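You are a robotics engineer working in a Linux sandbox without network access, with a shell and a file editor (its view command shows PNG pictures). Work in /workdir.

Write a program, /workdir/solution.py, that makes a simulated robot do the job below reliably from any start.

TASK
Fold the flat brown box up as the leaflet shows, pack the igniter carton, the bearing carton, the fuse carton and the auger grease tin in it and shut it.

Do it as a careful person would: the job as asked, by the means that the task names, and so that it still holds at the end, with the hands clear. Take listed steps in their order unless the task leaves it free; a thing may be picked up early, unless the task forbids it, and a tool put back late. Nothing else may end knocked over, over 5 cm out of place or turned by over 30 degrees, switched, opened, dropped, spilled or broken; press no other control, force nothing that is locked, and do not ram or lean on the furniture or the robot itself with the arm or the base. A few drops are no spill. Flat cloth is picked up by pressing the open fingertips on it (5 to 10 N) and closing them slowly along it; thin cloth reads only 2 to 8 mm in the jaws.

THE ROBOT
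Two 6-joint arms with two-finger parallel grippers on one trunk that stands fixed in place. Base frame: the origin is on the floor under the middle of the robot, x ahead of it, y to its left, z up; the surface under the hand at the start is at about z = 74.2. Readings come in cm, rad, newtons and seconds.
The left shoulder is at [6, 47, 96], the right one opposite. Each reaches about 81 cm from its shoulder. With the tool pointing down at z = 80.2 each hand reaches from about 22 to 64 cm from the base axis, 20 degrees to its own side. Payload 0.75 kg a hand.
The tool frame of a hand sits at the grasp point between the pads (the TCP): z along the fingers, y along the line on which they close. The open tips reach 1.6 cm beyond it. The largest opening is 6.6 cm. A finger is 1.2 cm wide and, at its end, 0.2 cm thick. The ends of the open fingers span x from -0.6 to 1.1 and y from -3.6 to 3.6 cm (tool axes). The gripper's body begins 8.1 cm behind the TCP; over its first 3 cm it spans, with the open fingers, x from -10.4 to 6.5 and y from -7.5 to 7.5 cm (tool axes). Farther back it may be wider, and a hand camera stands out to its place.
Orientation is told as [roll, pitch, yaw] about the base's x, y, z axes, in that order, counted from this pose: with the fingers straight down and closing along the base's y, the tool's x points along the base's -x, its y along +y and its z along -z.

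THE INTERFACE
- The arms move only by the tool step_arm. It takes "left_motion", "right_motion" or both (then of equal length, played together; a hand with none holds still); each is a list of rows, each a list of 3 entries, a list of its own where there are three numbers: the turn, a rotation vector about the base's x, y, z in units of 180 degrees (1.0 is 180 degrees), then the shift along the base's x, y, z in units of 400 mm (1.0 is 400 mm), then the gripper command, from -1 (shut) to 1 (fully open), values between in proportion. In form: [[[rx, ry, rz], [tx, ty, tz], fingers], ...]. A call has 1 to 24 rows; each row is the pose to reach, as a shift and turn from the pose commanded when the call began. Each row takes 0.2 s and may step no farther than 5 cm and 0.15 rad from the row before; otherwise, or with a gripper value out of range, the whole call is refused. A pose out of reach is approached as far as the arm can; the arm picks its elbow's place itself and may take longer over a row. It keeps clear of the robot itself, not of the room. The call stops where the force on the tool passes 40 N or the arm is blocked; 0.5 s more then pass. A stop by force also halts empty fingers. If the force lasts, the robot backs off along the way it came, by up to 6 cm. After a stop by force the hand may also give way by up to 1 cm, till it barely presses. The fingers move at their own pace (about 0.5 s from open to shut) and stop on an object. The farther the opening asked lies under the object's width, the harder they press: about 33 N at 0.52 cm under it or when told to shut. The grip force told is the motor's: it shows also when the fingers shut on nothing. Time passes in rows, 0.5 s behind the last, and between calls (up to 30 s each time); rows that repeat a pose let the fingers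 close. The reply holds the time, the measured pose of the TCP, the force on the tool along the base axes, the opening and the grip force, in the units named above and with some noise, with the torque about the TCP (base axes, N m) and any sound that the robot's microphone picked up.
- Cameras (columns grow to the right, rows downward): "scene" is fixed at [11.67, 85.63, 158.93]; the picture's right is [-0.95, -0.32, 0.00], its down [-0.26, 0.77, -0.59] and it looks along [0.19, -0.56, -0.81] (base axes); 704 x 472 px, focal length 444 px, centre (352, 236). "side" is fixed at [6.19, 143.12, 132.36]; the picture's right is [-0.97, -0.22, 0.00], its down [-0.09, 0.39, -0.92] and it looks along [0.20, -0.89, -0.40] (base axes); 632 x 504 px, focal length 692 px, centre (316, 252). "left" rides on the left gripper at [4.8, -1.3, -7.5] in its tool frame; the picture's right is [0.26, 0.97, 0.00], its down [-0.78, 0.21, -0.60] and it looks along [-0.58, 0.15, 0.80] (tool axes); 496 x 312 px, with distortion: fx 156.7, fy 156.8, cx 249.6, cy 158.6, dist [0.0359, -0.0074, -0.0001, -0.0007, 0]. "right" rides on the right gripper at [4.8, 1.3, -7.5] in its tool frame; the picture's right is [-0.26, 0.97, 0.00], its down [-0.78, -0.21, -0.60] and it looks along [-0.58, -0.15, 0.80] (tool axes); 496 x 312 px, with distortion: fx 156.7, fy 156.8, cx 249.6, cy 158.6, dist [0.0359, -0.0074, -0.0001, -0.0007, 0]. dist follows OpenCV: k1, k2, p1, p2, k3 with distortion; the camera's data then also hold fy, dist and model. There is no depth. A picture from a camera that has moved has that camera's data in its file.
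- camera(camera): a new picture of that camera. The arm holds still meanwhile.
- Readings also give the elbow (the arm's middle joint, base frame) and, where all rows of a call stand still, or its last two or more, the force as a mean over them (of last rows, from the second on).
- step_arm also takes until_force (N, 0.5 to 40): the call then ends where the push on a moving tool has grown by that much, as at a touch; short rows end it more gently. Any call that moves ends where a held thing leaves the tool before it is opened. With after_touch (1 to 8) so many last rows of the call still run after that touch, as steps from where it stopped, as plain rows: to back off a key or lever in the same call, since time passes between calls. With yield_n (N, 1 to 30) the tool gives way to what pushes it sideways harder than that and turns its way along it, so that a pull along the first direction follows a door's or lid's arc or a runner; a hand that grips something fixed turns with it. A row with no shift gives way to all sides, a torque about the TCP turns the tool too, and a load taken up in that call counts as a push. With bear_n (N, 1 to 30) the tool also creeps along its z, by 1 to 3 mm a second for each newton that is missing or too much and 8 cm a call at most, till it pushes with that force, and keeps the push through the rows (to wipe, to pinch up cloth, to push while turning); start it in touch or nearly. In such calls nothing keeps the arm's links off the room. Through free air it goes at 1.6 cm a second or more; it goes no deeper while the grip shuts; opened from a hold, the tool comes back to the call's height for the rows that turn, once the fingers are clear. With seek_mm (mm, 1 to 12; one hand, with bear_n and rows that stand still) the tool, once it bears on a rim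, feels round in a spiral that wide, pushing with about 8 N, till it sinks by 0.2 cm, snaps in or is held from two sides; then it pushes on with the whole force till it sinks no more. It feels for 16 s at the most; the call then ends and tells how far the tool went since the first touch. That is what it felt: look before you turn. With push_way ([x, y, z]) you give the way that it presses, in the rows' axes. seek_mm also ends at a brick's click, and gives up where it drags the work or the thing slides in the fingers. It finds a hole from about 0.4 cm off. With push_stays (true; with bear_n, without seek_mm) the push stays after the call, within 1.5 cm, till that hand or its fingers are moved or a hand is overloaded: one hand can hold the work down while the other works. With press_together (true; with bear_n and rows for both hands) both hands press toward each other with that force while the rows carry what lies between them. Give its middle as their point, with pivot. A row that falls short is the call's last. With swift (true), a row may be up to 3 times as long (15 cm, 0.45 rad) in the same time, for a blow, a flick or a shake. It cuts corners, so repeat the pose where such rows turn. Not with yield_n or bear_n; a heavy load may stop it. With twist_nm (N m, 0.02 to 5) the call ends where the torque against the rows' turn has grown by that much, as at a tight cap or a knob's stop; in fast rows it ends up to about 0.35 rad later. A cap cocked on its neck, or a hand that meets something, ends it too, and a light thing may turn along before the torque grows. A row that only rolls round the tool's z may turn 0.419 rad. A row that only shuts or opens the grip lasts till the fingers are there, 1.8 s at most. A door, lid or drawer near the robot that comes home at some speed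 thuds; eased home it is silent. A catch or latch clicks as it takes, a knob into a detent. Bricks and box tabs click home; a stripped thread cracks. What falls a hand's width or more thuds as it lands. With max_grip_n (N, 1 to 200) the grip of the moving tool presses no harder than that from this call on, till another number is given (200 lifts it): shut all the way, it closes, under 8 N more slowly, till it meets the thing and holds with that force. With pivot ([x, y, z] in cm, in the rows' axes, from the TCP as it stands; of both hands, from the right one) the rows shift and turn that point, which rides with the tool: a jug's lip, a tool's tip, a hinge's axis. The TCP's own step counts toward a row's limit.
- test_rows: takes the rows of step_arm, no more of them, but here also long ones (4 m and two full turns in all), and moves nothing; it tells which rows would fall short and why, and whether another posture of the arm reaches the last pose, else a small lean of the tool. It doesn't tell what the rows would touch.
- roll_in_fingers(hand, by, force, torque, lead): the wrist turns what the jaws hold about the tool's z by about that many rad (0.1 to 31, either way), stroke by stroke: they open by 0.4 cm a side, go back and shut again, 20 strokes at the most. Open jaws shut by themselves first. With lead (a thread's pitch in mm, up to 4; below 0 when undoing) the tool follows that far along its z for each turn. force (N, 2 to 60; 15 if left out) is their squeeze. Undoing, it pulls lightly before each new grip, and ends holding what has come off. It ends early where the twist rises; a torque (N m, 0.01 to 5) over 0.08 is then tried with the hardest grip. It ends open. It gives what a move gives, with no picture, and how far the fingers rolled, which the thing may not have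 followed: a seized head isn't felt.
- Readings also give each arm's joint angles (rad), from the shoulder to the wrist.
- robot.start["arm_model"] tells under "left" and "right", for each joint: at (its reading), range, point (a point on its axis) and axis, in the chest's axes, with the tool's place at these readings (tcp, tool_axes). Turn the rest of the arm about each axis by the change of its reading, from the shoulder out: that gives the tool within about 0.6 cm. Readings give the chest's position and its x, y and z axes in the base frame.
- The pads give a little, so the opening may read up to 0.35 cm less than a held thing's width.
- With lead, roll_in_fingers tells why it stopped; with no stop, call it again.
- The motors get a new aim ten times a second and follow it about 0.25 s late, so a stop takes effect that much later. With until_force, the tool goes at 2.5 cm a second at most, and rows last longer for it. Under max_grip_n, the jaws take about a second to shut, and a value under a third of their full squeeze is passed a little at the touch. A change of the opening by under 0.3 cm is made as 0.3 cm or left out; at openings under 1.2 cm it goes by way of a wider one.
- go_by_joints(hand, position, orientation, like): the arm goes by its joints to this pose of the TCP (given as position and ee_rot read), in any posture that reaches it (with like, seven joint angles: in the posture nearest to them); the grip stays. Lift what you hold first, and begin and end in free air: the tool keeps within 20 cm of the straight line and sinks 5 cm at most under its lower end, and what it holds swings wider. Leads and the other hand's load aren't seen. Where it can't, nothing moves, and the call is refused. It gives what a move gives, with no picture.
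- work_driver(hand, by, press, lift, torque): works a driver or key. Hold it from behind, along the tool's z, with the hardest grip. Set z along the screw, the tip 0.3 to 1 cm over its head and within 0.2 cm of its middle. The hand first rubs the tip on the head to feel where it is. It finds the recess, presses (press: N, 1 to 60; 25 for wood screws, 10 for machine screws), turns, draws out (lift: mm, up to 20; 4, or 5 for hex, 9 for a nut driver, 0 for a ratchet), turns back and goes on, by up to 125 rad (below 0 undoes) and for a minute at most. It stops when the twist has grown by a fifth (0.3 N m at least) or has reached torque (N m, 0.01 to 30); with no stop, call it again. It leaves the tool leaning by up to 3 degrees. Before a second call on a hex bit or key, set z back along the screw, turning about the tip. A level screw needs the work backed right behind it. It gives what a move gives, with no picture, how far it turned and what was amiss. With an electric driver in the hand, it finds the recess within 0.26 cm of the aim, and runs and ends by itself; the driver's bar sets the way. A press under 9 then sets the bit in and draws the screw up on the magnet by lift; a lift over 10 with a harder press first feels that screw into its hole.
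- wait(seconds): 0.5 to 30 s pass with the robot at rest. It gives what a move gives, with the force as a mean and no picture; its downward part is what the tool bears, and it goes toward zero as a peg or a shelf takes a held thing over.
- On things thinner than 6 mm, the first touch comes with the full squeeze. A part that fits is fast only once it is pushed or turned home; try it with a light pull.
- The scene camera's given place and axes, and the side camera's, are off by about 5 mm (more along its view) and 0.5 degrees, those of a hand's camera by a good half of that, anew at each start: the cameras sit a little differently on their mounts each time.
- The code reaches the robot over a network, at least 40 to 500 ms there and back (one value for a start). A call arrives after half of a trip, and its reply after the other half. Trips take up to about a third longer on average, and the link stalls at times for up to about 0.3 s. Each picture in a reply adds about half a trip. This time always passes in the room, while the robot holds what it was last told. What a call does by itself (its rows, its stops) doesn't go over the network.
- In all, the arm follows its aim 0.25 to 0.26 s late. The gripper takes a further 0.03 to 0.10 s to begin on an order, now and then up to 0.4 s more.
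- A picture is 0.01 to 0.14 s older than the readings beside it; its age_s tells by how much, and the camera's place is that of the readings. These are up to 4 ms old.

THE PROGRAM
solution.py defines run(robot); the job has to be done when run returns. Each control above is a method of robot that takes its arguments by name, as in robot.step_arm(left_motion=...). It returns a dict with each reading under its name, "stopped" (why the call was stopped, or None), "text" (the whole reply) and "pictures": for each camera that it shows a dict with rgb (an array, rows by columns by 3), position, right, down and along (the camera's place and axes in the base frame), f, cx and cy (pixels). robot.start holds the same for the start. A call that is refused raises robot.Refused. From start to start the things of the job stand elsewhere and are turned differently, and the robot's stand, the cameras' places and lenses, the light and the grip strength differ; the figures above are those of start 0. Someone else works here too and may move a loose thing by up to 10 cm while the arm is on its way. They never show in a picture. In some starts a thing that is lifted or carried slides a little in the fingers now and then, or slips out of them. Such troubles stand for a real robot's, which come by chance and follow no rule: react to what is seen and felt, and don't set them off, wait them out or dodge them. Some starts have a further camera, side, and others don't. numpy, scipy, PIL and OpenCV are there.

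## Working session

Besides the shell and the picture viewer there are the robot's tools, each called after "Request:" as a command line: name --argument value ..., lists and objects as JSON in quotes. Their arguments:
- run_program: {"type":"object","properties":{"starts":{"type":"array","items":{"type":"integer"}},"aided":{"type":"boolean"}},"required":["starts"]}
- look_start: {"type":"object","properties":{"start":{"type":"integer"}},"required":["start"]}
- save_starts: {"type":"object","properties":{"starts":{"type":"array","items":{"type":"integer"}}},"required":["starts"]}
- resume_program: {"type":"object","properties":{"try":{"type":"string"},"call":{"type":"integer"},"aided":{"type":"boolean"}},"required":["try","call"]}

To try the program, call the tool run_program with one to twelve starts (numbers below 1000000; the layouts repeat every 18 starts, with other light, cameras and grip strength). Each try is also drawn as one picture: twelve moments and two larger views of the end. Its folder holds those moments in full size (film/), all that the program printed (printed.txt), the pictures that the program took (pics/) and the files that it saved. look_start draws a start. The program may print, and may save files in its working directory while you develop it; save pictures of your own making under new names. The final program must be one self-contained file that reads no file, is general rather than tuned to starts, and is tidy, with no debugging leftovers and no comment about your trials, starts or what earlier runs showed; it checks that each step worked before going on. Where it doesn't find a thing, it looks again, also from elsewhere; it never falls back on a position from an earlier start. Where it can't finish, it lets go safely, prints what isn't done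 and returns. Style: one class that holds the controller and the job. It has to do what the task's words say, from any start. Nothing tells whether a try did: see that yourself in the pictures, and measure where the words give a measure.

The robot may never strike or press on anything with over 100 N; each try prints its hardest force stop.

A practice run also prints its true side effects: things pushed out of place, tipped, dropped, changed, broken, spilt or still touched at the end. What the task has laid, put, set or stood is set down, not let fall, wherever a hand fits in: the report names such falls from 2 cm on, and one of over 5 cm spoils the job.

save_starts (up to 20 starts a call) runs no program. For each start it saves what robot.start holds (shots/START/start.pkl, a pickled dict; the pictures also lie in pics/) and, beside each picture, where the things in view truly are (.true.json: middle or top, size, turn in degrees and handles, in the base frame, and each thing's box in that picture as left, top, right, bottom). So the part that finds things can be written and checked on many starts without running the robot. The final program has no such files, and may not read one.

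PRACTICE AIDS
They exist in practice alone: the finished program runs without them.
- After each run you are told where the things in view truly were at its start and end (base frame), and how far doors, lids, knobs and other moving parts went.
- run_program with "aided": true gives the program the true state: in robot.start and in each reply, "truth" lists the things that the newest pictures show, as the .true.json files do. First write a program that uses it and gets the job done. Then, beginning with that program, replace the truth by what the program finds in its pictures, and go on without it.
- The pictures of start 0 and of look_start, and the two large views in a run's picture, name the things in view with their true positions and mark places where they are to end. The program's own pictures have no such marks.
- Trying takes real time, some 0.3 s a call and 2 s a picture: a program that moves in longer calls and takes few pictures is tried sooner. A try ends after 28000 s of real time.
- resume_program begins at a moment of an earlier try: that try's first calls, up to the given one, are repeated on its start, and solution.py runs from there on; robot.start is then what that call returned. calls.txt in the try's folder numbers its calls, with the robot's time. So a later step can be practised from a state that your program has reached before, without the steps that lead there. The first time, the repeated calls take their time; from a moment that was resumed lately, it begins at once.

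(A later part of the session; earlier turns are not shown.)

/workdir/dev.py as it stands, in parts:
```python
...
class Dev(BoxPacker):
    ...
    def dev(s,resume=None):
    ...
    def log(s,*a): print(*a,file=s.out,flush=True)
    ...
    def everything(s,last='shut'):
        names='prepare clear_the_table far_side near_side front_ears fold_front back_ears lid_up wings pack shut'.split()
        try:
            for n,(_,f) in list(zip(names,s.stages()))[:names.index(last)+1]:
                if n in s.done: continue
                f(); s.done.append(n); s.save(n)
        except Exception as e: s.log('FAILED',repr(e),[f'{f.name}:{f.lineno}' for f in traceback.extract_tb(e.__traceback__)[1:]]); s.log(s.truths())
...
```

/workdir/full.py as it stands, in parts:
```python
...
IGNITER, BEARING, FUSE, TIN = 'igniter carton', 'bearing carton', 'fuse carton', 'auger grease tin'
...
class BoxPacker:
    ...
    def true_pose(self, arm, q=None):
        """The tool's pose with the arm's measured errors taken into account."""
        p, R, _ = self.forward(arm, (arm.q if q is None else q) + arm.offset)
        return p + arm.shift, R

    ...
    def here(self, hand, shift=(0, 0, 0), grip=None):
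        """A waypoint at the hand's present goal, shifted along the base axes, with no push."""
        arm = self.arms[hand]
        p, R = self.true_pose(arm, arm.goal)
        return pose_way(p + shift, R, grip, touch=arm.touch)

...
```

```bash
cd /workdir && cat src/2_sight*.py; cat dev.py shim.py
```

```text
class Part:
    # ---------------------------------------------------------------- cameras
    def new_camera(self, name, picture):
        """A camera's mount, and which of the errors to be measured are its own and its arm's."""
        arm = self.arms.get(name)
        p, R = self.forward(arm, arm.q)[:2] if arm else (np.zeros(3), np.eye(3))
        u, _, vt = np.linalg.svd(np.column_stack([picture[k] for k in ('right', 'down', 'along')]))
        doubt = np.r_[[.7] * 3, np.radians([.6] * 3)]
        if arm:
            doubt = np.r_[doubt / 2, [.15] * 3, np.radians([1.5, 1, 1, 3, 2, 3])]
        first = sum(len(camera.doubt) for camera in self.cameras.values())
        return SimpleNamespace(name=name, arm=arm, place=R.T @ (picture['position'] - p), axes=R.T @ u @ vt,
                               doubt=doubt, errors=first + np.arange(len(doubt)), gains=np.ones(3))

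    def balance(self, name, picture):
        """Take a camera's colour cast out, by the blue of the table."""
        view = self.new_view(name, picture)
        rgb = self.from_above(view, view.rgb, (45, 8), 24, 0, 0.5)[0]
        tones = np.log(rgb[rgb.max(2) > 70] + 8)
        if len(tones) > 300:
            warmth = tones[:, 0] - tones[:, 2]
            table = np.median((tones - tones[:, 1:2])[warmth < np.percentile(warmth, 4) + 0.12], 0)
            view.camera.gains = np.exp(np.clip(TABLE_TONE - table, -0.1, 0.1))

    def new_view(self, name, picture):
        """A picture without distortion. Its sign is 1 on card, -1 off it and 0 where that can't be told."""
        K = np.array([[picture['f'], 0, picture['cx'] - .5],
                      [0, picture.get('fy', picture['f']), picture['cy'] - .5], Z])
        camera = self.cameras[name]
        rgb = (picture['rgb'] * camera.gains).astype(np.float32)
        if 'dist' in picture:
            rgb = cv2.undistort(rgb, K, np.array(picture['dist'], float))
        rgb = cv2.GaussianBlur(rgb, (0, 0), 0.8)
        red, green, blue = np.log(rgb + 8).transpose(2, 0, 1)
        a, b, light = red - green, green - blue, rgb.max(2)
        card = (light > 40) & (b > 0.13) & (b < 0.8) & (a > 0.03) & (a < b + 0.1)
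        other = ~card & (a + b < 0.2) & (light > np.where(a + b < -0.12, 45, 85))
        view = SimpleNamespace(camera=camera, q=camera.arm.q if camera.arm else None, K=K, rgb=rgb, nudge=np.zeros(6),
                               warmth=rgb[..., 0] - rgb[..., 2], sign=card.astype(np.float32) - other)
        for arm in () if camera.arm else self.arms.values():
            p, R = self.true_pose(arm)
            joints = [arm.points[1], arm.elbow, p - 20 * R[:, 2], p - 13 * R[:, 2]]
            links = np.vstack([np.linspace(a, b, 15) for a, b in zip(joints, joints[1:])])
            for pixel, depth in zip(*self.project(view, links)):
                if depth > 15:
                    cv2.circle(view.sign, pixel.astype(int).tolist(), int(4.2 * K[0, 0] / depth), 0, -1)
        return view

    def views(self, *names):
        """New pictures from the named cameras, or from all."""
        return [self.new_view(name, self.call('camera', camera=name)['pictures'][name])
                for name in names or self.cameras]

    def view_pose(self, view, change=0):
        """Where a picture was taken from, with the measured errors taken into account."""
        camera, error = view.camera, self.errors[view.camera.errors] + change
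        p, R = camera.place + error[:3], turn(error[3:6]) @ camera.axes
        if camera.arm:
            P, Q, _ = self.forward(camera.arm, view.q + error[9:])
            p, R = P + error[6:9] + Q @ p, Q @ R
        return p + R @ view.nudge[:3], R @ turn(view.nudge[3:])

    def project(self, view, points, pose=None):
        """The pixels and depths of points in the room."""
        p, R = pose or self.view_pose(view)
        seen = (points - p) @ R @ view.K.T
        return seen[..., :2] / np.maximum(seen[..., 2:], 0.5), seen[..., 2]

    def from_above(self, view, image, centre, half, height, cell):
        """What a picture shows on a level square about centre, and where each cell of it is."""
        steps = np.arange(-half, half + cell / 2, cell)
        x, y = np.meshgrid(centre[0] + steps, centre[1] + steps)
        pixels, depth = self.project(view, np.dstack([x, y, np.full_like(x, TABLE + height)]))
        pixels[depth < 1] = -9
        return cv2.remap(image, pixels.astype(np.float32), None, cv2.INTER_LINEAR), np.dstack([x, y])

    # ---------------------------------------------------------------- the box's model
    @property
    def origin(self):
        return vec(*self.box[:2], TABLE)

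    @property
    def axes(self):
        return rot(Z, self.box[2])

    def angle(self, name):
        return self.box[STATE.index(name)]

    def expect(self, name, value, doubt):
        """Tell the next fit where a crease should be by now; no doubt means that it is fixed."""
        self.box[STATE.index(name)], self.doubt[STATE.index(name)] = value, doubt

    def outline(self, corners):
        """Points along a panel's edges: u, v, the edge's direction and whether it is clear of the corners."""
        points = []
        for a, b in zip(corners, np.roll(corners, -1, 0)):
            steps = np.linspace(0, 1, int(np.linalg.norm(b - a) / 0.55) + 2)[:-1]
            points += [(*(a + s * (b - a)), *unit(b - a), s > 0) for s in steps]
        return np.array(points)

    def shape(self, box):
        """Where the edge points of all panels are in the room, and their panels' axes."""
        frames = {'floor': (rot(Z, box[2]), vec(box[0], box[1], TABLE + CARD / 2))}
        for (name, parent, crease, way, _), angle in zip(PANELS[1:], box[3:]):
            (R, t), Q, crease = frames[parent], rot(vec(way[1], -way[0], 0), angle), vec(*crease, 0)
            frames[name] = R @ Q, t + R @ (crease - Q @ crease)
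        R, t = (np.array(part)[self.owner] for part in zip(*frames.values()))
        return t + R[:, :, 0] * self.plain[:, :1] + R[:, :, 1] * self.plain[:, 1:2], R

    def silhouette(self, view, points, R, pose=None):
        pixels, depth = self.project(view, points[:, None] + vec(-.5, .5)[:, None] * CARD * R[:, None, :, 2], pose)
        mask = np.zeros(view.sign.shape, np.uint8)
        pixels, ahead = np.round(pixels * 4).astype(np.int32), depth.min(1) > 0.5
        for i in range(len(PANELS)):
            corners = pixels[ahead & (self.owner == i)].reshape(-1, 2)
            if len(corners):
                cv2.fillConvexPoly(mask, cv2.convexHull(corners), 1, shift=2)
        return mask

    def edges(self, view, points, R, reach):
        """Match the model's silhouette to card edges within reach pixels.

        Gives the matched points' numbers, their offsets to the card's face, and slopes whose product with
        a point in the camera's axes is its distance from its edge in pixels. Notes in the view which points
        the picture bears out (1) or gainsays (-1)."""
        pose = self.view_pose(view)
        along = R[:, :, 0] * self.plain[:, 2:3] + R[:, :, 1] * self.plain[:, 3:4]
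        out = np.cross(along, points - pose[0])
        out *= np.sign(np.sum(out * np.cross(along, R[:, :, 2]), 1))[:, None]
        face = CARD / 2 * np.sign(np.sum(out * R[:, :, 2], 1))[:, None] * R[:, :, 2]
        pixels, depth = self.project(view, points + face, pose)
        normal = (out @ pose[1])[:, :2]
        normal /= np.linalg.norm(normal, axis=1, keepdims=True) + 1e-9

        def profile(image, steps, border=0):
            at = (pixels[:, None] + steps[:, None] * normal[:, None]).astype(np.float32)
            return cv2.remap(image, at, None, cv2.INTER_LINEAR, borderValue=border)

        covered = profile(self.silhouette(view, points, R, pose), vec(-4, 2, 4, 6), 1)
        exposed = covered[:, 1:].max(1) == 0
        exposed &= (depth > 3) & (self.plain[:, 4] > 0)
        steps = np.arange(-reach - 4, reach + 4.1, 0.5)
        warmth, sign = profile(view.warmth, steps), profile(view.sign, steps)
        within, beyond = profile(view.sign, vec(-3, 3)).T
        verdict = np.where(within * beyond < -0.8, np.sign(within), -1. * (within * beyond > 0.8))
        view.verdict = exposed * covered[:, 0] * verdict
        ray = points - pose[0]
        behind = pose[0][0] + ray[:, 0] * (pose[0][2] - TABLE) / np.maximum(-ray[:, 2], 1)
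        view.verdict[(behind < self.table_edge + 1.5) & (beyond > 0)] = 0
        drop = warmth[:, 7:-9] - warmth[:, 9:-7]
        peak = np.zeros(drop.shape, bool)
        peak[:, 1:-1] = (drop[:, 1:-1] >= drop[:, :-2]) & (drop[:, 1:-1] > drop[:, 2:])
        peak &= (sign[:, 3:-13] > .9) & (sign[:, 14:-2] < -.9) & (sign[:, 16:] < -.9)
        score = drop * peak / (1 + (steps[8:-8] / reach) ** 2)
        which = np.flatnonzero(exposed & (score.max(1) > 3))
        best = score[which].argmax(1)
        before, top, after = (drop[which, best + k] for k in (-1, 0, 1))
        offset = steps[8:-8][best] + (before - after) / (before - 2 * top + after) / 4 - 0.15
        found = pixels[which] + offset[:, None] * normal[which]
        lines = np.column_stack([normal[which], -np.sum(normal[which] * found, 1)])
        return which, face[which], lines @ view.K / depth[which, None]

    def adjust(self, views, expected, reaches, tune):
        """Fit the box's state, and with tune the cameras' and arms' errors too, to the edges in views."""
        free = np.flatnonzero(self.doubt)
        tuned = slice(len(free), len(free) + len(self.errors))
        firmness = block_diag(np.diag(self.doubt[free] ** -2), np.linalg.inv(self.error_doubt),
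                              *[np.diag(np.r_[[.06] * 3, [.002] * 3] ** -2)] * len(views))
        prior = np.r_[expected[free], self.errors, np.zeros(6 * len(views))]
        for reach in reaches:
            points, R = self.shape(self.box)
            moves = np.array([self.shape(self.box + .01 * e)[0] - points for e in np.eye(len(STATE))[free]]) / .01
            rows, gaps = [], []
            for i, view in enumerate(views):
                which, face, slopes = self.edges(view, points, R, reach)
                p, Q = self.view_pose(view)
                seen = (points[which] + face - p) @ Q
                J, twist = np.zeros((len(which), len(prior))), -np.hstack([slopes, np.cross(seen, slopes)])
                J[:, :len(free)] = np.sum(moves[:, which] * (slopes @ Q.T), 2).T
                for k, change in zip(view.camera.errors, 1e-4 * np.eye(len(view.camera.errors))) if tune else ():
                    moved, turned = self.view_pose(view, change)
                    J[:, tuned.start + k] = twist @ np.r_[(moved - p) @ Q, rotvec(Q.T @ turned)] / 1e-4
                J[:, tuned.stop + 6 * i:][:, :6] = twist
                rows.append(J)
                gaps.append(np.sum(slopes * seen, 1))
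            J, gap = np.vstack(rows), np.concatenate(gaps)
            now = np.concatenate([self.box[free], self.errors] + [view.nudge for view in views])
            step = np.zeros(len(now))
            for scale in reach / vec(2, 4, 6, 6):
                weight = 0.25 / (scale ** 2 + (gap + J @ step) ** 2)
                spread = np.linalg.inv((J.T * weight) @ J + firmness)
                step = -spread @ (J.T @ (weight * gap) + firmness @ (now - prior))
            now += step
            self.box[free], self.errors = now[:len(free)], now[tuned]
            for view, nudge in zip(views, now[tuned.stop:].reshape(-1, 6)):
                view.nudge = nudge
        self.doubt[free] = np.sqrt(np.diag(spread))[:len(free)]
        self.set_errors(self.errors, (spread + spread.T)[tuned, tuned] / 2)

    def set_errors(self, errors, doubt):
        self.errors, self.error_doubt = errors, doubt
        for hand, arm in self.arms.items():
            arm.shift, arm.offset = np.split(errors[self.cameras[hand].errors[6:]], [3])

    def slide_into_place(self, views, expected):
        """Search about a state in coarse steps for the silhouette that covers most card and least else."""
        poses = [self.view_pose(view) for view in views]
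        free = np.flatnonzero(self.doubt > np.r_[.7, .7, [3] * (len(STATE) - 2)])

        def rated(box):
            points, R = self.shape(box)
            cover = sum(cv2.sumElems(v.sign * self.silhouette(v, points, R, pose))[0] for v, pose in zip(views, poses))
            surprise = np.sum(((box - expected)[free] / self.doubt[free]) ** 2)
            return SimpleNamespace(worth=cover - 40 * surprise, box=box, expected=expected)

        ways = list(np.diag(self.doubt)[free])
        for a, b in (('back', 'lid'), ('front', 'inner')):
            if STATE.index(a) in free and STATE.index(b) in free:
                ways.append(self.doubt[STATE.index(a)] * (np.equal(STATE, a) - 1.25 * np.equal(STATE, b)))
        best = rated(expected.copy())
        for size in (1, 1, .5, .5, .25, .25, .12, .12):
            for way in ways:
                nearby = [rated(best.box + size * k * way) for k in (-2, -1, 1, 2)]
                best = max([best] + nearby, key=lambda state: state.worth)
        return best

    def borne_out(self, views):
        """The share of the silhouette that the pictures confirm."""
        verdicts = np.array([view.verdict for view in views])
        return np.sum(verdicts > 0) / (np.sum(verdicts != 0) + 3)

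    def fit(self, views, tune=False):
        """Bring the box's state up to date. It may be as expected or as last seen, and it may have been moved."""
        expected, doubt, errors = self.box.copy(), self.doubt.copy(), (self.errors, self.error_doubt)
        doubt[3:] = np.where(doubt[3:] > 0, np.hypot(doubt[3:], 2), 0)
        unchanged = np.where((doubt > 3) & (np.abs(self.last_seen - expected) > 15), self.last_seen, expected)
        unchanged[:3] = expected[:3]
        for off in (vec(1, 1, 3), vec(5, 5, 12)):
            self.doubt = np.r_[np.maximum(doubt[:3], off), doubt[3:]]
            best = self.slide_into_place(views, expected)
            if np.any(unchanged != expected):
                other = self.slide_into_place(views, unchanged)
                best = other if other.worth > best.worth + 60 else best
            self.box = best.box
            self.adjust(views, best.expected, (12, 8, 5, 3, 3), tune)
            if self.borne_out(views) > 0.7:
                self.last_seen = self.box.copy()
                return True
            self.set_errors(*errors)
            for view in views:
                view.nudge = np.zeros(6)
        self.box, self.doubt = expected, doubt
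        return False

    def find_blank(self, views):
        """Search the whole table for the flat blank, and take a first measure of the arms' errors on it."""
        signs, places = zip(*(self.from_above(view, view.sign, (40, 20), 60, CARD, 1.) for view in views))
        best, errors = (-np.inf,), (self.errors, self.error_doubt)
        for yaw in range(-180, 180, 4):
            pattern = np.zeros((81, 81), np.float32)
            for panel in PANELS:
                cv2.fillPoly(pattern, [np.round(np.array(panel[4]) @ rot(Z, yaw)[:2, :2].T + 40).astype(np.int32)], 1)
            pattern = 1.5 * pattern - 0.5 * cv2.dilate(pattern, np.ones((7, 7)))
            scores = cv2.filter2D(sum(signs), -1, pattern, borderType=cv2.BORDER_CONSTANT)
            _, score, _, (column, row) = cv2.minMaxLoc(scores)
            best = max(best, (score, *places[0][row, column], yaw))
        self.box[:3], self.doubt[:3] = best[1:], (4, 4, 8)
        self.adjust(views, self.box.copy(), (26, 22, 18, 14, 10, 7, 5, 3, 3), True)
        if self.borne_out(views) > 0.7:
            return True
        self.set_errors(*errors)
        return False

    # ---------------------------------------------------------------- seeing the goods and the table
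    def sightings(self, view, name, centre, half, rise):
        """Misfit, x, y and yaw of the tin's green lid, or of a label told by its brightness or the colour round it."""
        height, size, cell = GOODS[name][2], GOODS[name][3:], 0.12
        rgb, places = self.from_above(view, view.rgb, centre, half, rise + height, cell)
        red, green, blue = rgb.transpose(2, 0, 1) + 8
        image = green - np.maximum(red, blue) if name == TIN else rgb.min(2)
        image = cv2.morphologyEx(image, cv2.MORPH_CLOSE, np.ones((5, 5)))
        masks = [(image > level, 1.1) for level in (range(12, 70, 6) if name == TIN else range(90, 250, 10))]
        if name != TIN:
            tint = {IGNITER: red / green, BEARING: blue / red, FUSE: green / blue}[name]
            masks += [((tint < level) & (green > 30), 0.9) for level in np.geomspace(1.08, 1.55, 12)]

        def is_label(middle, sides, yaw):
            boxes = (cv2.boxPoints((middle, np.add(sides, margin / cell), yaw)) for margin in (0.36, -0.6))
            rim, label = (tuple(ring(box, 12).round().astype(int).clip(0, len(rgb) - 1).T[::-1]) for box in boxes)
            (r, g, b), white = np.median(rgb[rim], 0), np.median(rgb[label], 0)
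            hue = {IGNITER: r > 1.12 * g, BEARING: b > max(1.04 * r, g), FUSE: g > 1.1 * b and 0.8 * g < r < 1.3 * g}
            return (hue[name] and max(r, g, b) > 55 and white.min() > max(90, 0.7 * white.max(), min(r, g, b) + 10)
                    and np.percentile(tint[rim], 60) > 1.04 * np.median(tint[label]))

        for mask, most in masks:
            for contour in cv2.findContours(mask.astype(np.uint8), cv2.RETR_LIST, cv2.CHAIN_APPROX_NONE)[0]:
                middle, sides, yaw = cv2.minAreaRect(contour)
                if min(sides) * cell < 1.5:
                    continue
                full = (cv2.contourArea(contour) + cv2.contourArea(cv2.convexHull(contour))) / 2 / np.prod(sides)
                misfit = np.abs(np.sort(sides)[::-1] * cell - size).sum()
                misfit += 4 * abs(full - (0.785 if name == TIN else 0.95))
                if misfit < most and (name == TIN or is_label(middle, sides, yaw)):
                    yield (misfit, *(places[0, 0] + cell * np.array(middle)), yaw + 90 * (sides[1] > sides[0]))

    def find_good(self, views, name, centre, half, rise=0.):
        """Where a thing lies (x, y, yaw) by the view that shows it best, or None."""
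        found = [(misfit + np.linalg.norm(self.view_pose(view)[0] - (x, y, TABLE)) / 40, x, y, yaw)
                 for view in views for misfit, x, y, yaw in self.sightings(view, name, centre, half, rise)]
        return np.array(min(found)[1:]) if found else None

    def map_table(self, views):
        """Note the outlines of the table's top and of the leaflet's foot."""
        top, paper = 0, 0
        for view in views:
            rgb, places = self.from_above(view, view.rgb, (45, 0), 60, 0, 0.5)
            red, green, blue = rgb.transpose(2, 0, 1)
            top += 1 * ((blue > 1.08 * red) & (blue > 1.02 * green) & (blue > 60))
            paper += 1 * ((red > 0.97 * blue) & (red < 1.3 * blue) & (red > 120))

        def hull(mask):
            mask = cv2.morphologyEx(mask.astype(np.uint8), cv2.MORPH_OPEN, np.ones((7, 7)))
            contours = cv2.findContours(mask, cv2.RETR_EXTERNAL, cv2.CHAIN_APPROX_SIMPLE)[0]
            column, row = cv2.convexHull(max(contours, key=cv2.contourArea, default=np.int32([[[-1, -1]]])))[:, 0].T
            return places[row, column].astype(np.float32)

        self.table = hull(top > 1)
        self.table_edge = self.table[:, 0].min()
        self.leaflet = hull((paper > top) & (places[..., 0] > 42) & (places[..., 1] > -20) & (places[..., 1] < 55))

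import pickle,time,traceback,sys,glob,json
from full import *
np.set_printoptions(precision=2,suppress=True,linewidth=200)
NAMES={'front':'front wall','rim':'wall top','inner':'inner wall','back':'back wall','lid':'lid','flap':'lid flap'}
for a,b in(('far','right'),('near','left')): NAMES.update({a+' side':b+' side',a+' front ear':b+' front ear',a+' back ear':b+' back ear',a+' wing':b+' lid wing'})
SHORT=dict(zip(STATE,'x y yaw FW WT IW BW L LF fS fFE fBE fW nS nFE nBE nW'.split()))
class Dev(BoxPacker):
    def __init__(s,robot):
        if len(robot.start.get('pictures',{}))<3: robot.start['pictures']=pickle.load(open('/workdir/shots/4/start.pkl','rb'))['pictures']
        super().__init__(robot)
    def dev(s,resume=None):
        s.out=open('log.txt','w'); s.n=0; s.seen={}; s.shown={}; s.t0=time.time()
        s.done=[]
        if resume=='auto':
            resume=None; sig=np.r_[s.arms['left'].q,s.arms['right'].q]; best=.012
            for f in sorted(glob.glob('/workdir/runs/*/sig_*.json'))[::-1][:600]:
                d=np.abs(np.array(json.load(open(f)))-sig).max()
                if d<best-.0005: best=d; resume=(f.split('/')[-2],int(f.split('_')[-1][:-5]))
            s.log('resume',resume,best)
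        if resume: s.__dict__.update(pickle.load(open('/workdir/runs/%s/state_%d.pkl'%resume,'rb')))
        if s.carrying is False: s.carrying=None
        s.note(s.reply); return s
    def save(s,tag=''):
        json.dump(np.r_[s.arms['left'].q,s.arms['right'].q].tolist(),open('sig_%d.json'%s.n,'w'))
        pickle.dump({k:v for k,v in s.__dict__.items() if k not in('robot','out','reply','t0','shown','survey_views','plain','owner')},open('state_%d.pkl'%s.n,'wb')); s.log('==',tag,'saved',s.n,'clock',s.reply.get('clock'),'real',round(time.time()-s.t0))
    def log(s,*a): print(*a,file=s.out,flush=True)
    def note(s,r):
        for t in r.get('truth',[]): s.seen[t['name'].replace('flat brown box ','').replace('flat brown box','box')]=dict(t,n=s.n)
    def call(s,name,**k):
        r=super().call(name,**k); s.n+=1; s.note(r)
        extra=[l for l in r['text'].split('\n') if l and not l.startswith(("stops so","left_",'right_','chest','clock','left joints','right joints','picture','camera'))]
        print(s.n,name,sys._getframe(2).f_code.co_name,{h:(s.tipof(h).round(1).tolist(),s.arms[h].force.round().tolist(),s.arms[h].width) for h in HANDS},s.truths(),file=open('texts.txt','a'))
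        if extra and name!='camera': s.log('   >>',s.n,' | '.join(extra)[:160])
        return r
    def tipof(s,h):
        a=s.arms[h]; p,R=s.true_pose(a); return s.axes.T@(p+R@a.touch-s.origin)
    def true_state(s):
        t=s.seen.get('box'); 
        if not t: return None
        yaw=t['yaw']
        for n,sg in(('front wall',-1),('back wall',1)):
            if n in s.seen:
                y=np.degrees(np.arctan2(sg*s.seen[n]['axis'][1],sg*s.seen[n]['axis'][0]))
                if abs(y-yaw)<1: yaw=(y+yaw)/2; break
        return np.array([*t['centre'][:2],yaw]+[s.seen.get(NAMES[n],{}).get('now',0) for n in STATE[3:]])
    def truths(s):
        T=s.true_state()
        return '' if T is None else ' '.join(f'{SHORT[n]}={v:.3g}' for n,v in zip(STATE,T) if abs(v)>.9)+f" tilt={s.seen['box']['tilt']}"*(s.seen['box']['tilt']>0)
    def compare(s,views,tag=''):
        T=s.true_state(); o=[]
        for i,n in enumerate(STATE[3:],3):
            stale='?' if T is not None and s.seen.get(NAMES[n],{}).get('n',0)<s.n-4 else ''
            e=0 if T is None else s.box[i]-T[i]
            if abs(s.box[i]-s.shown.get(n,0))>3 or abs(e-s.shown.get(n+'e',0))>4 and not stale:
                o.append(f'{SHORT[n]}={s.box[i]:.0f}'+(f'~{s.doubt[i]:.0f}' if s.doubt[i]>2.5 else '')+(f'({T[i]:.0f}{stale})' if abs(e)>2.5 else '')); s.shown[n]=s.box[i]; s.shown[n+'e']=e
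        s.log(f'#{s.n} {tag}',*s.box[:3].round(1),'' if T is None else 'e'+str((s.box[:3]-T[:3]).round(1)),f'q={s.borne_out(views):.2f}',*o)
    def fit(s,views,tune=False):
        before=s.box.copy(),s.doubt.copy(); ok=super().fit(views,tune); f=sys._getframe(1)
        while f.f_code.co_name in('look','watch','fit','watch_lid'): f=f.f_back
        T=s.true_state(); e=np.zeros(3) if T is None else s.box[:3]-T[:3]; last=getattr(s,'last_e',e); s.last_e=e
        if f.f_code.co_name!='approach' or not ok or np.any(np.abs(e-last)>(.3,.3,1)) or np.abs(s.box-before[0])[3:].max()>6 or np.abs(s.box-before[0])[:2].max()>1: s.compare(views,f.f_code.co_name+('' if ok else ' BAD'))
        pickle.dump(([(v.camera.name,v.q,v.K,v.rgb.astype('u1')) for v in views],before,s.box,s.errors,s.true_state()),open(f'fit_{s.n}.pkl','wb'))
        return ok
    def play(s,aims,o):
        k=getattr(s,'fine',0)
        if not k: return super().play(aims,o)
        for i in range(0,len(aims),k): super().play(aims[i:i+k],o)
    def everything(s,last='shut'):
        names='prepare clear_the_table far_side near_side front_ears fold_front back_ears lid_up wings pack shut'.split()
        try:
            for n,(_,f) in list(zip(names,s.stages()))[:names.index(last)+1]:
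                if n in s.done: continue
                f(); s.done.append(n); s.save(n)
        except Exception as e: s.log('FAILED',repr(e),[f'{f.name}:{f.lineno}' for f in traceback.extract_tb(e.__traceback__)[1:]]); s.log(s.truths())
    def recover(s):
        t=sys.exc_info()[1]
        s.log('TROUBLE',s.n,str(t)[:90],[f'{f.name}:{f.lineno}' for f in traceback.extract_tb(t.__traceback__)[1:-1]],s.truths())
        if getattr(s,'strict',0): raise KeyError('strict')
        super().recover()
Trouble=RuntimeError
import sys; sys.path.insert(0,'/workdir')
from dev import *
def run(robot):
    Dev(robot).dev('auto').everything()
```

```bash
cd /workdir && cat src/9_tail*.py; ls runs | tail -20; ls runs/078_start110 runs/078_start110/* | head -80; cat runs/078_start110/calls.txt | head -40; cat chk.py tx.py
```

```text
class Part:
    # ---------------------------------------------------------------- the job
    def attempt(self, what, step, done=None, tries=3):
        """Repeat a step till done() sees that it has worked; a step that checks itself needs no done."""
        for _ in range(tries):
            if done and done():
                return
            try:
                step()
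                if not done:
                    return
            except RuntimeError:
                self.recover()
        if not (done and done()):
            raise RuntimeError(f'{what} did not succeed')

    def recover(self):
        self.back_off()
        self.look(*HANDS)

    def prepare(self):
        """Find everything, and choose where the blank is to lie while each of its sides is folded."""
        self.survey()
        far_side_up = np.where(np.equal(STATE, 'far side'), 90., 0)
        self.stations = {'far': self.station(32.5, 7.3, 4), 'near': self.station(39.7, 5, 0.5, 8, far_side_up)}
        self.free_line = min(-19, self.stations['near'][1] - 22.5)

    def far_side(self):
        self.attempt('sliding the blank into place', lambda: self.drag(self.stations['far']))
        self.attempt('measuring the arms', self.calibrate)
        self.fold_side('far')

    def stages(self):
        return [('finding the things', self.prepare),
                ('making room on the table', self.clear_the_table),
                ('folding the far side', self.far_side),
                ('folding the near side', lambda: self.fold_side('near')),
                ('folding the front ears', lambda: self.fold_ears('front', 7)),
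                ('folding the front wall', self.fold_front),
                ('folding the back ears', lambda: self.fold_ears('back', 1)),
                ('folding the back wall', self.fold_back),
                ("folding the lid's wings and flap", self.fold_lid_edges),
                ('packing', self.pack),
                ('shutting the lid', lambda: self.attempt('shutting the lid', self.shut_lid, self.is_shut, 4))]

    def run(self):
        stages = self.stages()
        for i, (_, stage) in enumerate(stages):
            try:
                stage()
            except (RuntimeError, ValueError, cv2.error, self.robot.Refused) as trouble:
                with suppress(self.robot.Refused):
                    self.back_off()
                print(f"Stopped: {trouble}. Not done: {', '.join(what for what, _ in stages[i:])}.")
                return
        print('The box is folded, packed and shut.')
076_start23
076_start24
076_start25
076_start26
076_start27
076_start28
076_start29
077_start16
078_start108
078_start109
078_start110
078_start111
078_start112
078_start113
078_start114
078_start115
078_start116
078_start117
078_start118
078_start119
runs/078_start110/calls.txt
runs/078_start110/film.png
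runs/078_start110/printed.txt
runs/078_start110/solution.py

runs/078_start110:
calls.txt
film
film.png
pics
printed.txt
solution.py

runs/078_start110/film:
00_0s.png
01_7s.png
02_13s.png
03_23s.png
04_29s.png
05_35s.png
06_49s.png
07_57s.png
08_66s.png
09_72s.png
10_77s.png
11_77s.png

runs/078_start110/pics:
000_left.json
000_left.png
000_right.json
000_right.png
000_scene.json
000_scene.png
000_side.json
000_side.png
002_left.json
002_left.png
003_right.json
003_right.png
006_left.json
006_left.png
007_right.json
007_right.png
010_left.json
010_left.png
011_right.json
011_right.png
013_left.json
013_left.png
014_right.json
014_right.png
017_right.json
017_right.png
028_right.json
028_right.png
031_right.json
031_right.png
033_right.json
033_right.png
036_right.json
036_right.png
038_right.json
038_right.png
042_right.json
042_right.png
044_right.json
044_right.png
047_right.json
047_right.png
049_right.json
049_right.png
1 2.4 s step_arm
2 2.5 s camera
3 2.6 s camera
4 6.9 s step_arm
5 7.0 s camera
6 7.2 s camera
7 12.5 s step_arm
8 12.6 s camera
9 12.8 s camera
10 17.1 s step_arm
11 17.2 s camera
12 17.4 s camera
13 23.4 s step_arm
14 23.5 s camera
15 25.6 s step_arm
16 26.8 s step_arm
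17 29.1 s step_arm
18 31.9 s step_arm
19 33.3 s step_arm
20 34.7 s step_arm
21 36.1 s step_arm
22 37.6 s step_arm
23 37.7 s camera
24 41.4 s step_arm
25 41.5 s camera
26 45.2 s step_arm
27 45.3 s camera
28 49.1 s step_arm
29 49.2 s camera
30 51.8 s step_arm
31 51.9 s camera
32 57.4 s step_arm
33 58.4 s step_arm
34 58.5 s camera
35 62.3 s step_arm
36 62.4 s camera
37 66.3 s step_arm
38 66.4 s camera
39 70.6 s step_arm
40 70.7 s camera
import sys,glob,pickle,re
from dev import *
for d in sorted(glob.glob(f'runs/{sys.argv[1]}_*'),key=lambda d:int(d.split('start')[-1])):
    log=open(d+'/log.txt').read(); m=re.search(r'== pack saved (\d+)',log); o=''
    if m:
        S=pickle.load(open(f'{d}/state_{m[1]}.pkl','rb'))['seen']; b=S['box']; R=rot(Z,b['yaw'])
        o=' '.join('%s(%.1f,%.1f,%.1f t%s)'%(n[:3],*(R.T@(np.array(S[n]['centre'])-b['centre'])),S[n].get('tilt')) for n in GOODS)
    print('---',d[5:],'shut' if '== shut' in log else 'NOT SHUT',o)
    for l in log.split('\n'):
        if re.search('TROUBLE|FAILED|BAD|>>',l) and not re.search('>>.*(held thing|click)',l): print('   ',l.strip()[:int(sys.argv[2]) if len(sys.argv)>2 else 170])
import sys,glob,re
d=sorted(glob.glob(f'/workdir/runs/{sys.argv[1]}'))[-1]; a,b=int(sys.argv[2]),int(sys.argv[3]); hands=sys.argv[4] if len(sys.argv)>4 else 'lr'
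last=None
for l in open(d+'/texts.txt'):
    m=re.match(r"(\d+) (\S+) (\S+) (\{.*\}) ?(.*)",l)
    if not m or not a<=int(m[1])<=b or m[2]=='camera': continue
    H=eval(m[4]); T=dict(x.split('=') for x in m[5].split()); ch=' '.join(f'{k}={v}' for k,v in T.items() if not last or last.get(k)!=v); last=T
    print(m[1],m[3][:9],*[h[0].upper()+' %.1f %.1f %.1f'%tuple(v[0])+' F%d,%d,%d'%tuple(v[1])+' w%.2f'%v[2] for h,v in H.items() if h[0] in hands],ch)
```

```bash
cd /workdir && cat > solution.py <<'EOF'
import sys; sys.path.insert(0,'/workdir')
from dev import *
class D(Dev):
    def call(s,name,**k):
        r=super().call(name,**k)
        if s.n>=13:
            p,R=s.true_pose(s.arms['right'])
            g=s.seen.get(IGNITER,{})
            s.log(s.n,name,'tcp',p.round(2),'z',R[:,2].round(2),'y',R[:,1].round(2),'w',s.arms['right'].width,'F',s.arms['right'].force,r.get('right_grip_force'),{k:g.get(k) for k in('centre','yaw','tilt','n')},r.get('heard'))
        return r
    def move(s,*a,**k):
        super().move(*a,**k)
        if s.n>=13 and s.n<24 and s.goods.get(IGNITER) is not None: s.log('   goods',s.goods[IGNITER], 'goal', s.here('right').p)
def run(robot):
    D(robot).dev().everything('clear_the_table')
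EOF
```

```text
(no output)
```

Request:
run_program --starts '[110]' --aided true

```text
start 110: the program ran to its end; ended at 71 s after 38 calls; force stops 0; side effects: none; picture: runs/079_start110/film.png
truly, at the start (base frame, cm): flat brown box middle [34.2, 27.7, 74.3], turned 4.0 degrees; igniter carton middle [37.6, -15.4, 75.3], turned 122.0 degrees; flat brown box inside top [34.2, 27.9, 74.5], turned 4.0 degrees; bearing carton middle [24.6, -11.0, 75.2], turned -21.0 degrees; fuse carton middle [25.6, 0.9, 75.2], turned 69.0 degrees; auger grease tin middle [44.5, 2.8, 75.3], turned 21.0 degrees; flat brown box right side middle [46.8, 28.5, 74.3], turned to 0.0 degrees (shut 90.0, open 0.0); flat brown box back wall middle [33.5, 39.3, 74.3], turned to -0.0 degrees (shut 90.0, open 0.0); flat brown box front wall middle [34.9, 16.1, 74.3], turned to -0.0 degrees (shut 90.0, open 0.0); flat brown box right back ear middle [46.1, 40.0, 74.3], turned to 0.0 degrees (shut 90.0, open 0.0); flat brown box inner wall middle [35.3, 10.6, 74.3], turned to 0.0 degrees (shut 90.0, open 0.0); flat brown box right front ear middle [47.5, 16.8, 74.3], turned to -0.0 degrees (shut 90.0, open 0.0); flat brown box wall top middle [35.1, 13.3, 74.3], turned to -0.0 degrees (shut 90.0, open 0.0); flat brown box left side middle [21.6, 26.9, 74.3], turned to 0.0 degrees (shut 90.0, open 0.0); box leaflet middle [60.0, 43.4, 87.5], turned -87.0 degrees; flat brown box left back ear middle [20.9, 38.5, 74.3], turned to 0.0 degrees (shut 90.0, open 0.0)
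truly, at the end (base frame, cm): flat brown box middle [34.2, 27.7, 74.3], turned 4.0 degrees; igniter carton middle [42.8, -17.2, 75.8], turned 121.0 degrees; flat brown box inside top [34.2, 27.9, 74.5], turned 4.0 degrees; bearing carton middle [24.6, -11.0, 75.2], turned -21.0 degrees; fuse carton middle [25.6, 0.9, 75.2], turned 69.0 degrees; auger grease tin middle [44.5, 2.8, 75.3], turned 21.0 degrees; flat brown box inner wall middle [35.3, 10.6, 74.3], turned to 0.0 degrees (shut 90.0, open 0.0); flat brown box wall top middle [35.1, 13.3, 74.3], turned to -0.0 degrees (shut 90.0, open 0.0); flat brown box front wall middle [34.9, 16.1, 74.3], turned to -0.0 degrees (shut 90.0, open 0.0); flat brown box left front ear middle [22.3, 15.2, 74.3], turned to -0.0 degrees (shut 90.0, open 0.0); flat brown box left side middle [21.6, 26.9, 74.3], turned to 0.0 degrees (shut 90.0, open 0.0); flat brown box right front ear middle [47.5, 16.8, 74.3], turned to -0.0 degrees (shut 90.0, open 0.0); flat brown box back wall middle [33.5, 39.3, 74.3], turned to -0.0 degrees (shut 90.0, open 0.0); flat brown box left back ear middle [20.9, 38.5, 74.3], turned to 0.0 degrees (shut 90.0, open 0.0); flat brown box right side middle [46.8, 28.5, 74.3], turned to 0.0 degrees (shut 90.0, open 0.0); flat brown box right back ear middle [46.1, 40.0, 74.3], turned to 0.0 degrees (shut 90.0, open 0.0)
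truly, parts that move: flat brown box right side turns from 90 (shut) to 0 (open) degrees: 0 at the start, 0 to 0 on the way, 0 at the end; flat brown box back wall turns from 90 (shut) to 0 (open) degrees: -0 at the start, -0 to -0 on the way, -0 at the end; flat brown box front wall turns from 90 (shut) to 0 (open) degrees: -0 at the start, -0 to -0 on the way, -0 at the end; flat brown box right back ear turns from 90 (shut) to 0 (open) degrees: 0 at the start, 0 to 0 on the way, 0 at the end; flat brown box inner wall turns from 90 (shut) to 0 (open) degrees: 0 at the start, 0 to 0 on the way, 0 at the end; flat brown box right front ear turns from 90 (shut) to 0 (open) degrees: -0 at the start, -0 to -0 on the way, -0 at the end; flat brown box wall top turns from 90 (shut) to 0 (open) degrees: -0 at the start, -0 to -0 on the way, -0 at the end; flat brown box left side turns from 90 (shut) to 0 (open) degrees: 0 at the start, 0 to 0 on the way, 0 at the end
```

```bash
cd /workdir && cat runs/079_start110/log.txt | cut -c1-260
```

```text
== prepare saved 12 clock None real 21
13 step_arm tcp [ 38.22 -15.38  84.99] z [ 0.01  0.01 -1.  ] y [0.84 0.54 0.01] w 6.6 F [-3.1 -3.3  0. ] 0.0 {'centre': [37.6, -15.4, 75.3], 'yaw': 122.0, 'tilt': 0, 'n': 13} None
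   goods [ 38.08 -15.42 122.47] goal [ 38.22 -15.38  84.99]
14 camera tcp [ 38.22 -15.38  84.99] z [ 0.01  0.01 -1.  ] y [0.84 0.54 0.01] w 6.6 F [-3.1 -3.3  0. ] None {'centre': [37.6, -15.4, 75.3], 'yaw': 122.0, 'tilt': 0, 'n': 14} None
15 step_arm tcp [ 38.07 -15.15  79.05] z [ 0. -0. -1.] y [0.83 0.56 0.  ] w 5.41 F [0.4 0.6 0. ] 0.0 {'centre': [43.8, -16.7, 75.3], 'yaw': 124.0, 'tilt': 0, 'n': 15} None
   goods [ 38.01 -15.09 123.69] goal [ 38.07 -15.15  79.05]
16 step_arm tcp [ 38.35 -14.72  77.93] z [ 0.02  0.02 -1.  ] y [0.83 0.55 0.02] w 5.12 F [-7.9 -8.3 22.2] 0.0 {'centre': [44.1, -16.3, 75.3], 'yaw': 124.0, 'tilt': 0, 'n': 16} None
   goods [ 38.01 -15.09 123.69] goal [ 38.35 -14.72  77.93]
17 step_arm tcp [ 38.14 -15.04  75.91] z [ 0. -0. -1.] y [ 0.83  0.55 -0.  ] w 1.75 F [-0.9 -0.5 14.2] 5.0 {'centre': [42.9, -17.1, 76.0], 'yaw': 123.0, 'tilt': 75, 'n': 17} None
   goods [ 38.01 -15.09 123.69] goal [ 38.01 -15.09  76.35]
18 step_arm tcp [ 38.16 -15.06  75.91] z [ 0. -0. -1.] y [ 0.83  0.56 -0.  ] w 0.0 F [-0.3 -2.2 11.4] 4.6 {'centre': [42.8, -17.2, 75.8], 'yaw': 121.0, 'tilt': 90, 'n': 18} None
19 step_arm tcp [ 37.87 -15.22  75.93] z [-0.01 -0.01 -1.  ] y [ 0.83  0.56 -0.01] w 1.5 F [ 2.3  2.5 -1.5] 0.1 {'centre': [42.8, -17.2, 75.8], 'yaw': 121.0, 'tilt': 90, 'n': 19} None
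20 step_arm tcp [ 37.88 -15.21  75.98] z [-0.01 -0.01 -1.  ] y [ 0.83  0.56 -0.01] w 1.5 F [ 2.6  2.1 -1.1] 0.0 {'centre': [42.8, -17.2, 75.8], 'yaw': 121.0, 'tilt': 90, 'n': 20} None
21 step_arm tcp [ 38.11 -16.14  83.87] z [-0.01 -0.01 -1.  ] y [ 0.83  0.56 -0.01] w 1.5 F [ 0.6  0.6 -3.2] 0.0 {'centre': [42.8, -17.2, 75.8], 'yaw': 121.0, 'tilt': 90, 'n': 21} None
22 step_arm tcp [ 30.01 -23.49  98.91] z [-0.01 -0.27 -0.96] y [-1.    0.01  0.01] w 6.58 F [2.2 2.7 0.3] 0.2 {'centre': [42.8, -17.2, 75.8], 'yaw': 121.0, 'tilt': 90, 'n': 22} None
23 camera tcp [ 30.01 -23.49  98.91] z [-0.01 -0.27 -0.96] y [-1.    0.01  0.01] w 6.58 F [2.2 2.7 0.3] None {'centre': [42.8, -17.2, 75.8], 'yaw': 121.0, 'tilt': 90, 'n': 23} None
24 step_arm tcp [ 30.44 -32.02  99.44] z [-0.27 -0.   -0.96] y [-0.  1. -0.] w 6.58 F [ 4.1  2.8 -0.2] 0.1 {'centre': [42.8, -17.2, 75.8], 'yaw': 121.0, 'tilt': 90, 'n': 24} None
25 camera tcp [ 30.44 -32.02  99.44] z [-0.27 -0.   -0.96] y [-0.  1. -0.] w 6.58 F [ 4.1  2.8 -0.2] None {'centre': [42.8, -17.2, 75.8], 'yaw': 121.0, 'tilt': 90, 'n': 25} None
26 step_arm tcp [ 38.13 -33.79 100.02] z [ 0.   -0.08 -1.  ] y [-1. -0. -0.] w 6.58 F [-1.9 -1.  -0.5] 0.0 {'centre': [42.8, -17.2, 75.8], 'yaw': 121.0, 'tilt': 90, 'n': 26} None
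27 camera tcp [ 38.13 -33.79 100.02] z [ 0.   -0.08 -1.  ] y [-1. -0. -0.] w 6.58 F [-1.9 -1.  -0.5] None {'centre': [42.8, -17.2, 75.8], 'yaw': 121.0, 'tilt': 90, 'n': 27} None
28 step_arm tcp [ 41.92 -15.59  99.67] z [-0.   -0.26 -0.97] y [-1.  0.  0.] w 6.58 F [-4.6 -5.2 -2.1] 0.0 {'centre': [42.8, -17.2, 75.8], 'yaw': 121.0, 'tilt': 90, 'n': 28} None
29 camera tcp [ 41.92 -15.59  99.67] z [-0.   -0.26 -0.97] y [-1.  0.  0.] w 6.58 F [-4.6 -5.2 -2.1] None {'centre': [42.8, -17.2, 75.8], 'yaw': 121.0, 'tilt': 90, 'n': 29} None
30 step_arm tcp [ 41.97 -16.31  99.46] z [-0.    0.25 -0.97] y [ 1.    0.01 -0.  ] w 6.58 F [5.7 3.3 0. ] 0.1 {'centre': [42.8, -17.2, 75.8], 'yaw': 121.0, 'tilt': 90, 'n': 30} None
31 step_arm tcp [ 41.97 -16.41  99.5 ] z [-0.    0.25 -0.97] y [ 1.  0. -0.] w 6.58 F [4.6 2.8 0.4] 0.0 {'centre': [42.8, -17.2, 75.8], 'yaw': 121.0, 'tilt': 90, 'n': 31} None
32 camera tcp [ 41.97 -16.41  99.5 ] z [-0.    0.25 -0.97] y [ 1.  0. -0.] w 6.58 F [4.6 2.8 0.4] None {'centre': [42.8, -17.2, 75.8], 'yaw': 121.0, 'tilt': 90, 'n': 32} None
33 step_arm tcp [30.64 -7.91 99.88] z [-0.25 -0.   -0.97] y [ 0.  1. -0.] w 6.58 F [-2.8 -5.  -1.8] 0.2 {'centre': [42.8, -17.2, 75.8], 'yaw': 121.0, 'tilt': 90, 'n': 33} None
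34 camera tcp [30.64 -7.91 99.88] z [-0.25 -0.   -0.97] y [ 0.  1. -0.] w 6.58 F [-2.8 -5.  -1.8] None {'centre': [42.8, -17.2, 75.8], 'yaw': 121.0, 'tilt': 90, 'n': 34} None
35 step_arm tcp [37.88 -8.59 99.43] z [-0.01  0.34 -0.94] y [-1.   -0.    0.01] w 6.58 F [4.4 3.5 0.7] 0.2 {'centre': [42.8, -17.2, 75.8], 'yaw': 121.0, 'tilt': 90, 'n': 35} None
36 camera tcp [37.88 -8.59 99.43] z [-0.01  0.34 -0.94] y [-1.   -0.    0.01] w 6.58 F [4.4 3.5 0.7] None {'centre': [42.8, -17.2, 75.8], 'yaw': 121.0, 'tilt': 90, 'n': 36} None
37 step_arm tcp [30.5  -0.32 99.78] z [-0.25  0.26 -0.93] y [0.06 0.97 0.25] w 6.58 F [-1.9 -3.3 -1.7] 0.1 {'centre': [42.8, -17.2, 75.8], 'yaw': 121.0, 'tilt': 90, 'n': 37} None
38 camera tcp [30.5  -0.32 99.78] z [-0.25  0.26 -0.93] y [0.06 0.97 0.25] w 6.58 F [-1.9 -3.3 -1.7] None {'centre': [42.8, -17.2, 75.8], 'yaw': 121.0, 'tilt': 90, 'n': 38} None
FAILED RuntimeError('the igniter carton is not to be seen') ['clear_the_table:1031', 'search_goods:940']
x=34.2 y=27.7 yaw=3.72
```

```bash
cd /workdir && ls runs/079_start110/pics | grep png | tr '\n' ' '; cat mont.py; P=$(ls runs/079_start110/pics/*_right.png | tail -8 | sed -n '3,6p'); python3 mont.py 2 1.3 $P
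```

```text
000_left.png 000_right.png 000_scene.png 000_side.png 002_left.png 003_right.png 006_left.png 007_right.png 010_left.png 011_right.png 013_left.png 014_right.png 017_right.png 029_right.png 031_right.png 034_right.png 036_right.png 040_right.png 042_right.png 045_right.png 047_right.png import sys,glob
from PIL import Image, ImageDraw
# usage: mont.py cols scale [crop l,t,r,b] files...
cols=int(sys.argv[1]); sc=float(sys.argv[2]); fs=sys.argv[3:]; crop=None
if ',' in fs[0]: crop=tuple(map(int,fs[0].split(','))); fs=fs[1:]
ims=[]
for f in fs:
    im=Image.open(f).convert('RGB')
    if crop and not f.endswith(('left.png','right.png')): im=im.crop(crop)
    if f.endswith(('left.png','right.png')): im=im.rotate(180)
    im=im.resize((int(im.width*sc),int(im.height*sc)),Image.LANCZOS).point(lambda v:int(255*(v/255)**0.75))
    ImageDraw.Draw(im).text((3,3),f.split('/')[-1][:-4],fill=(255,255,0)); ims.append(im)
w=max(i.width for i in ims);h=max(i.height for i in ims)
M=Image.new('RGB',(w*cols,h*((len(ims)+cols-1)//cols)))
for i,im in enumerate(ims): M.paste(im,((i%cols)*w,(i//cols)*h))
M.save('/workdir/pics/a.png'); print(M.size)
(1288, 810)
```

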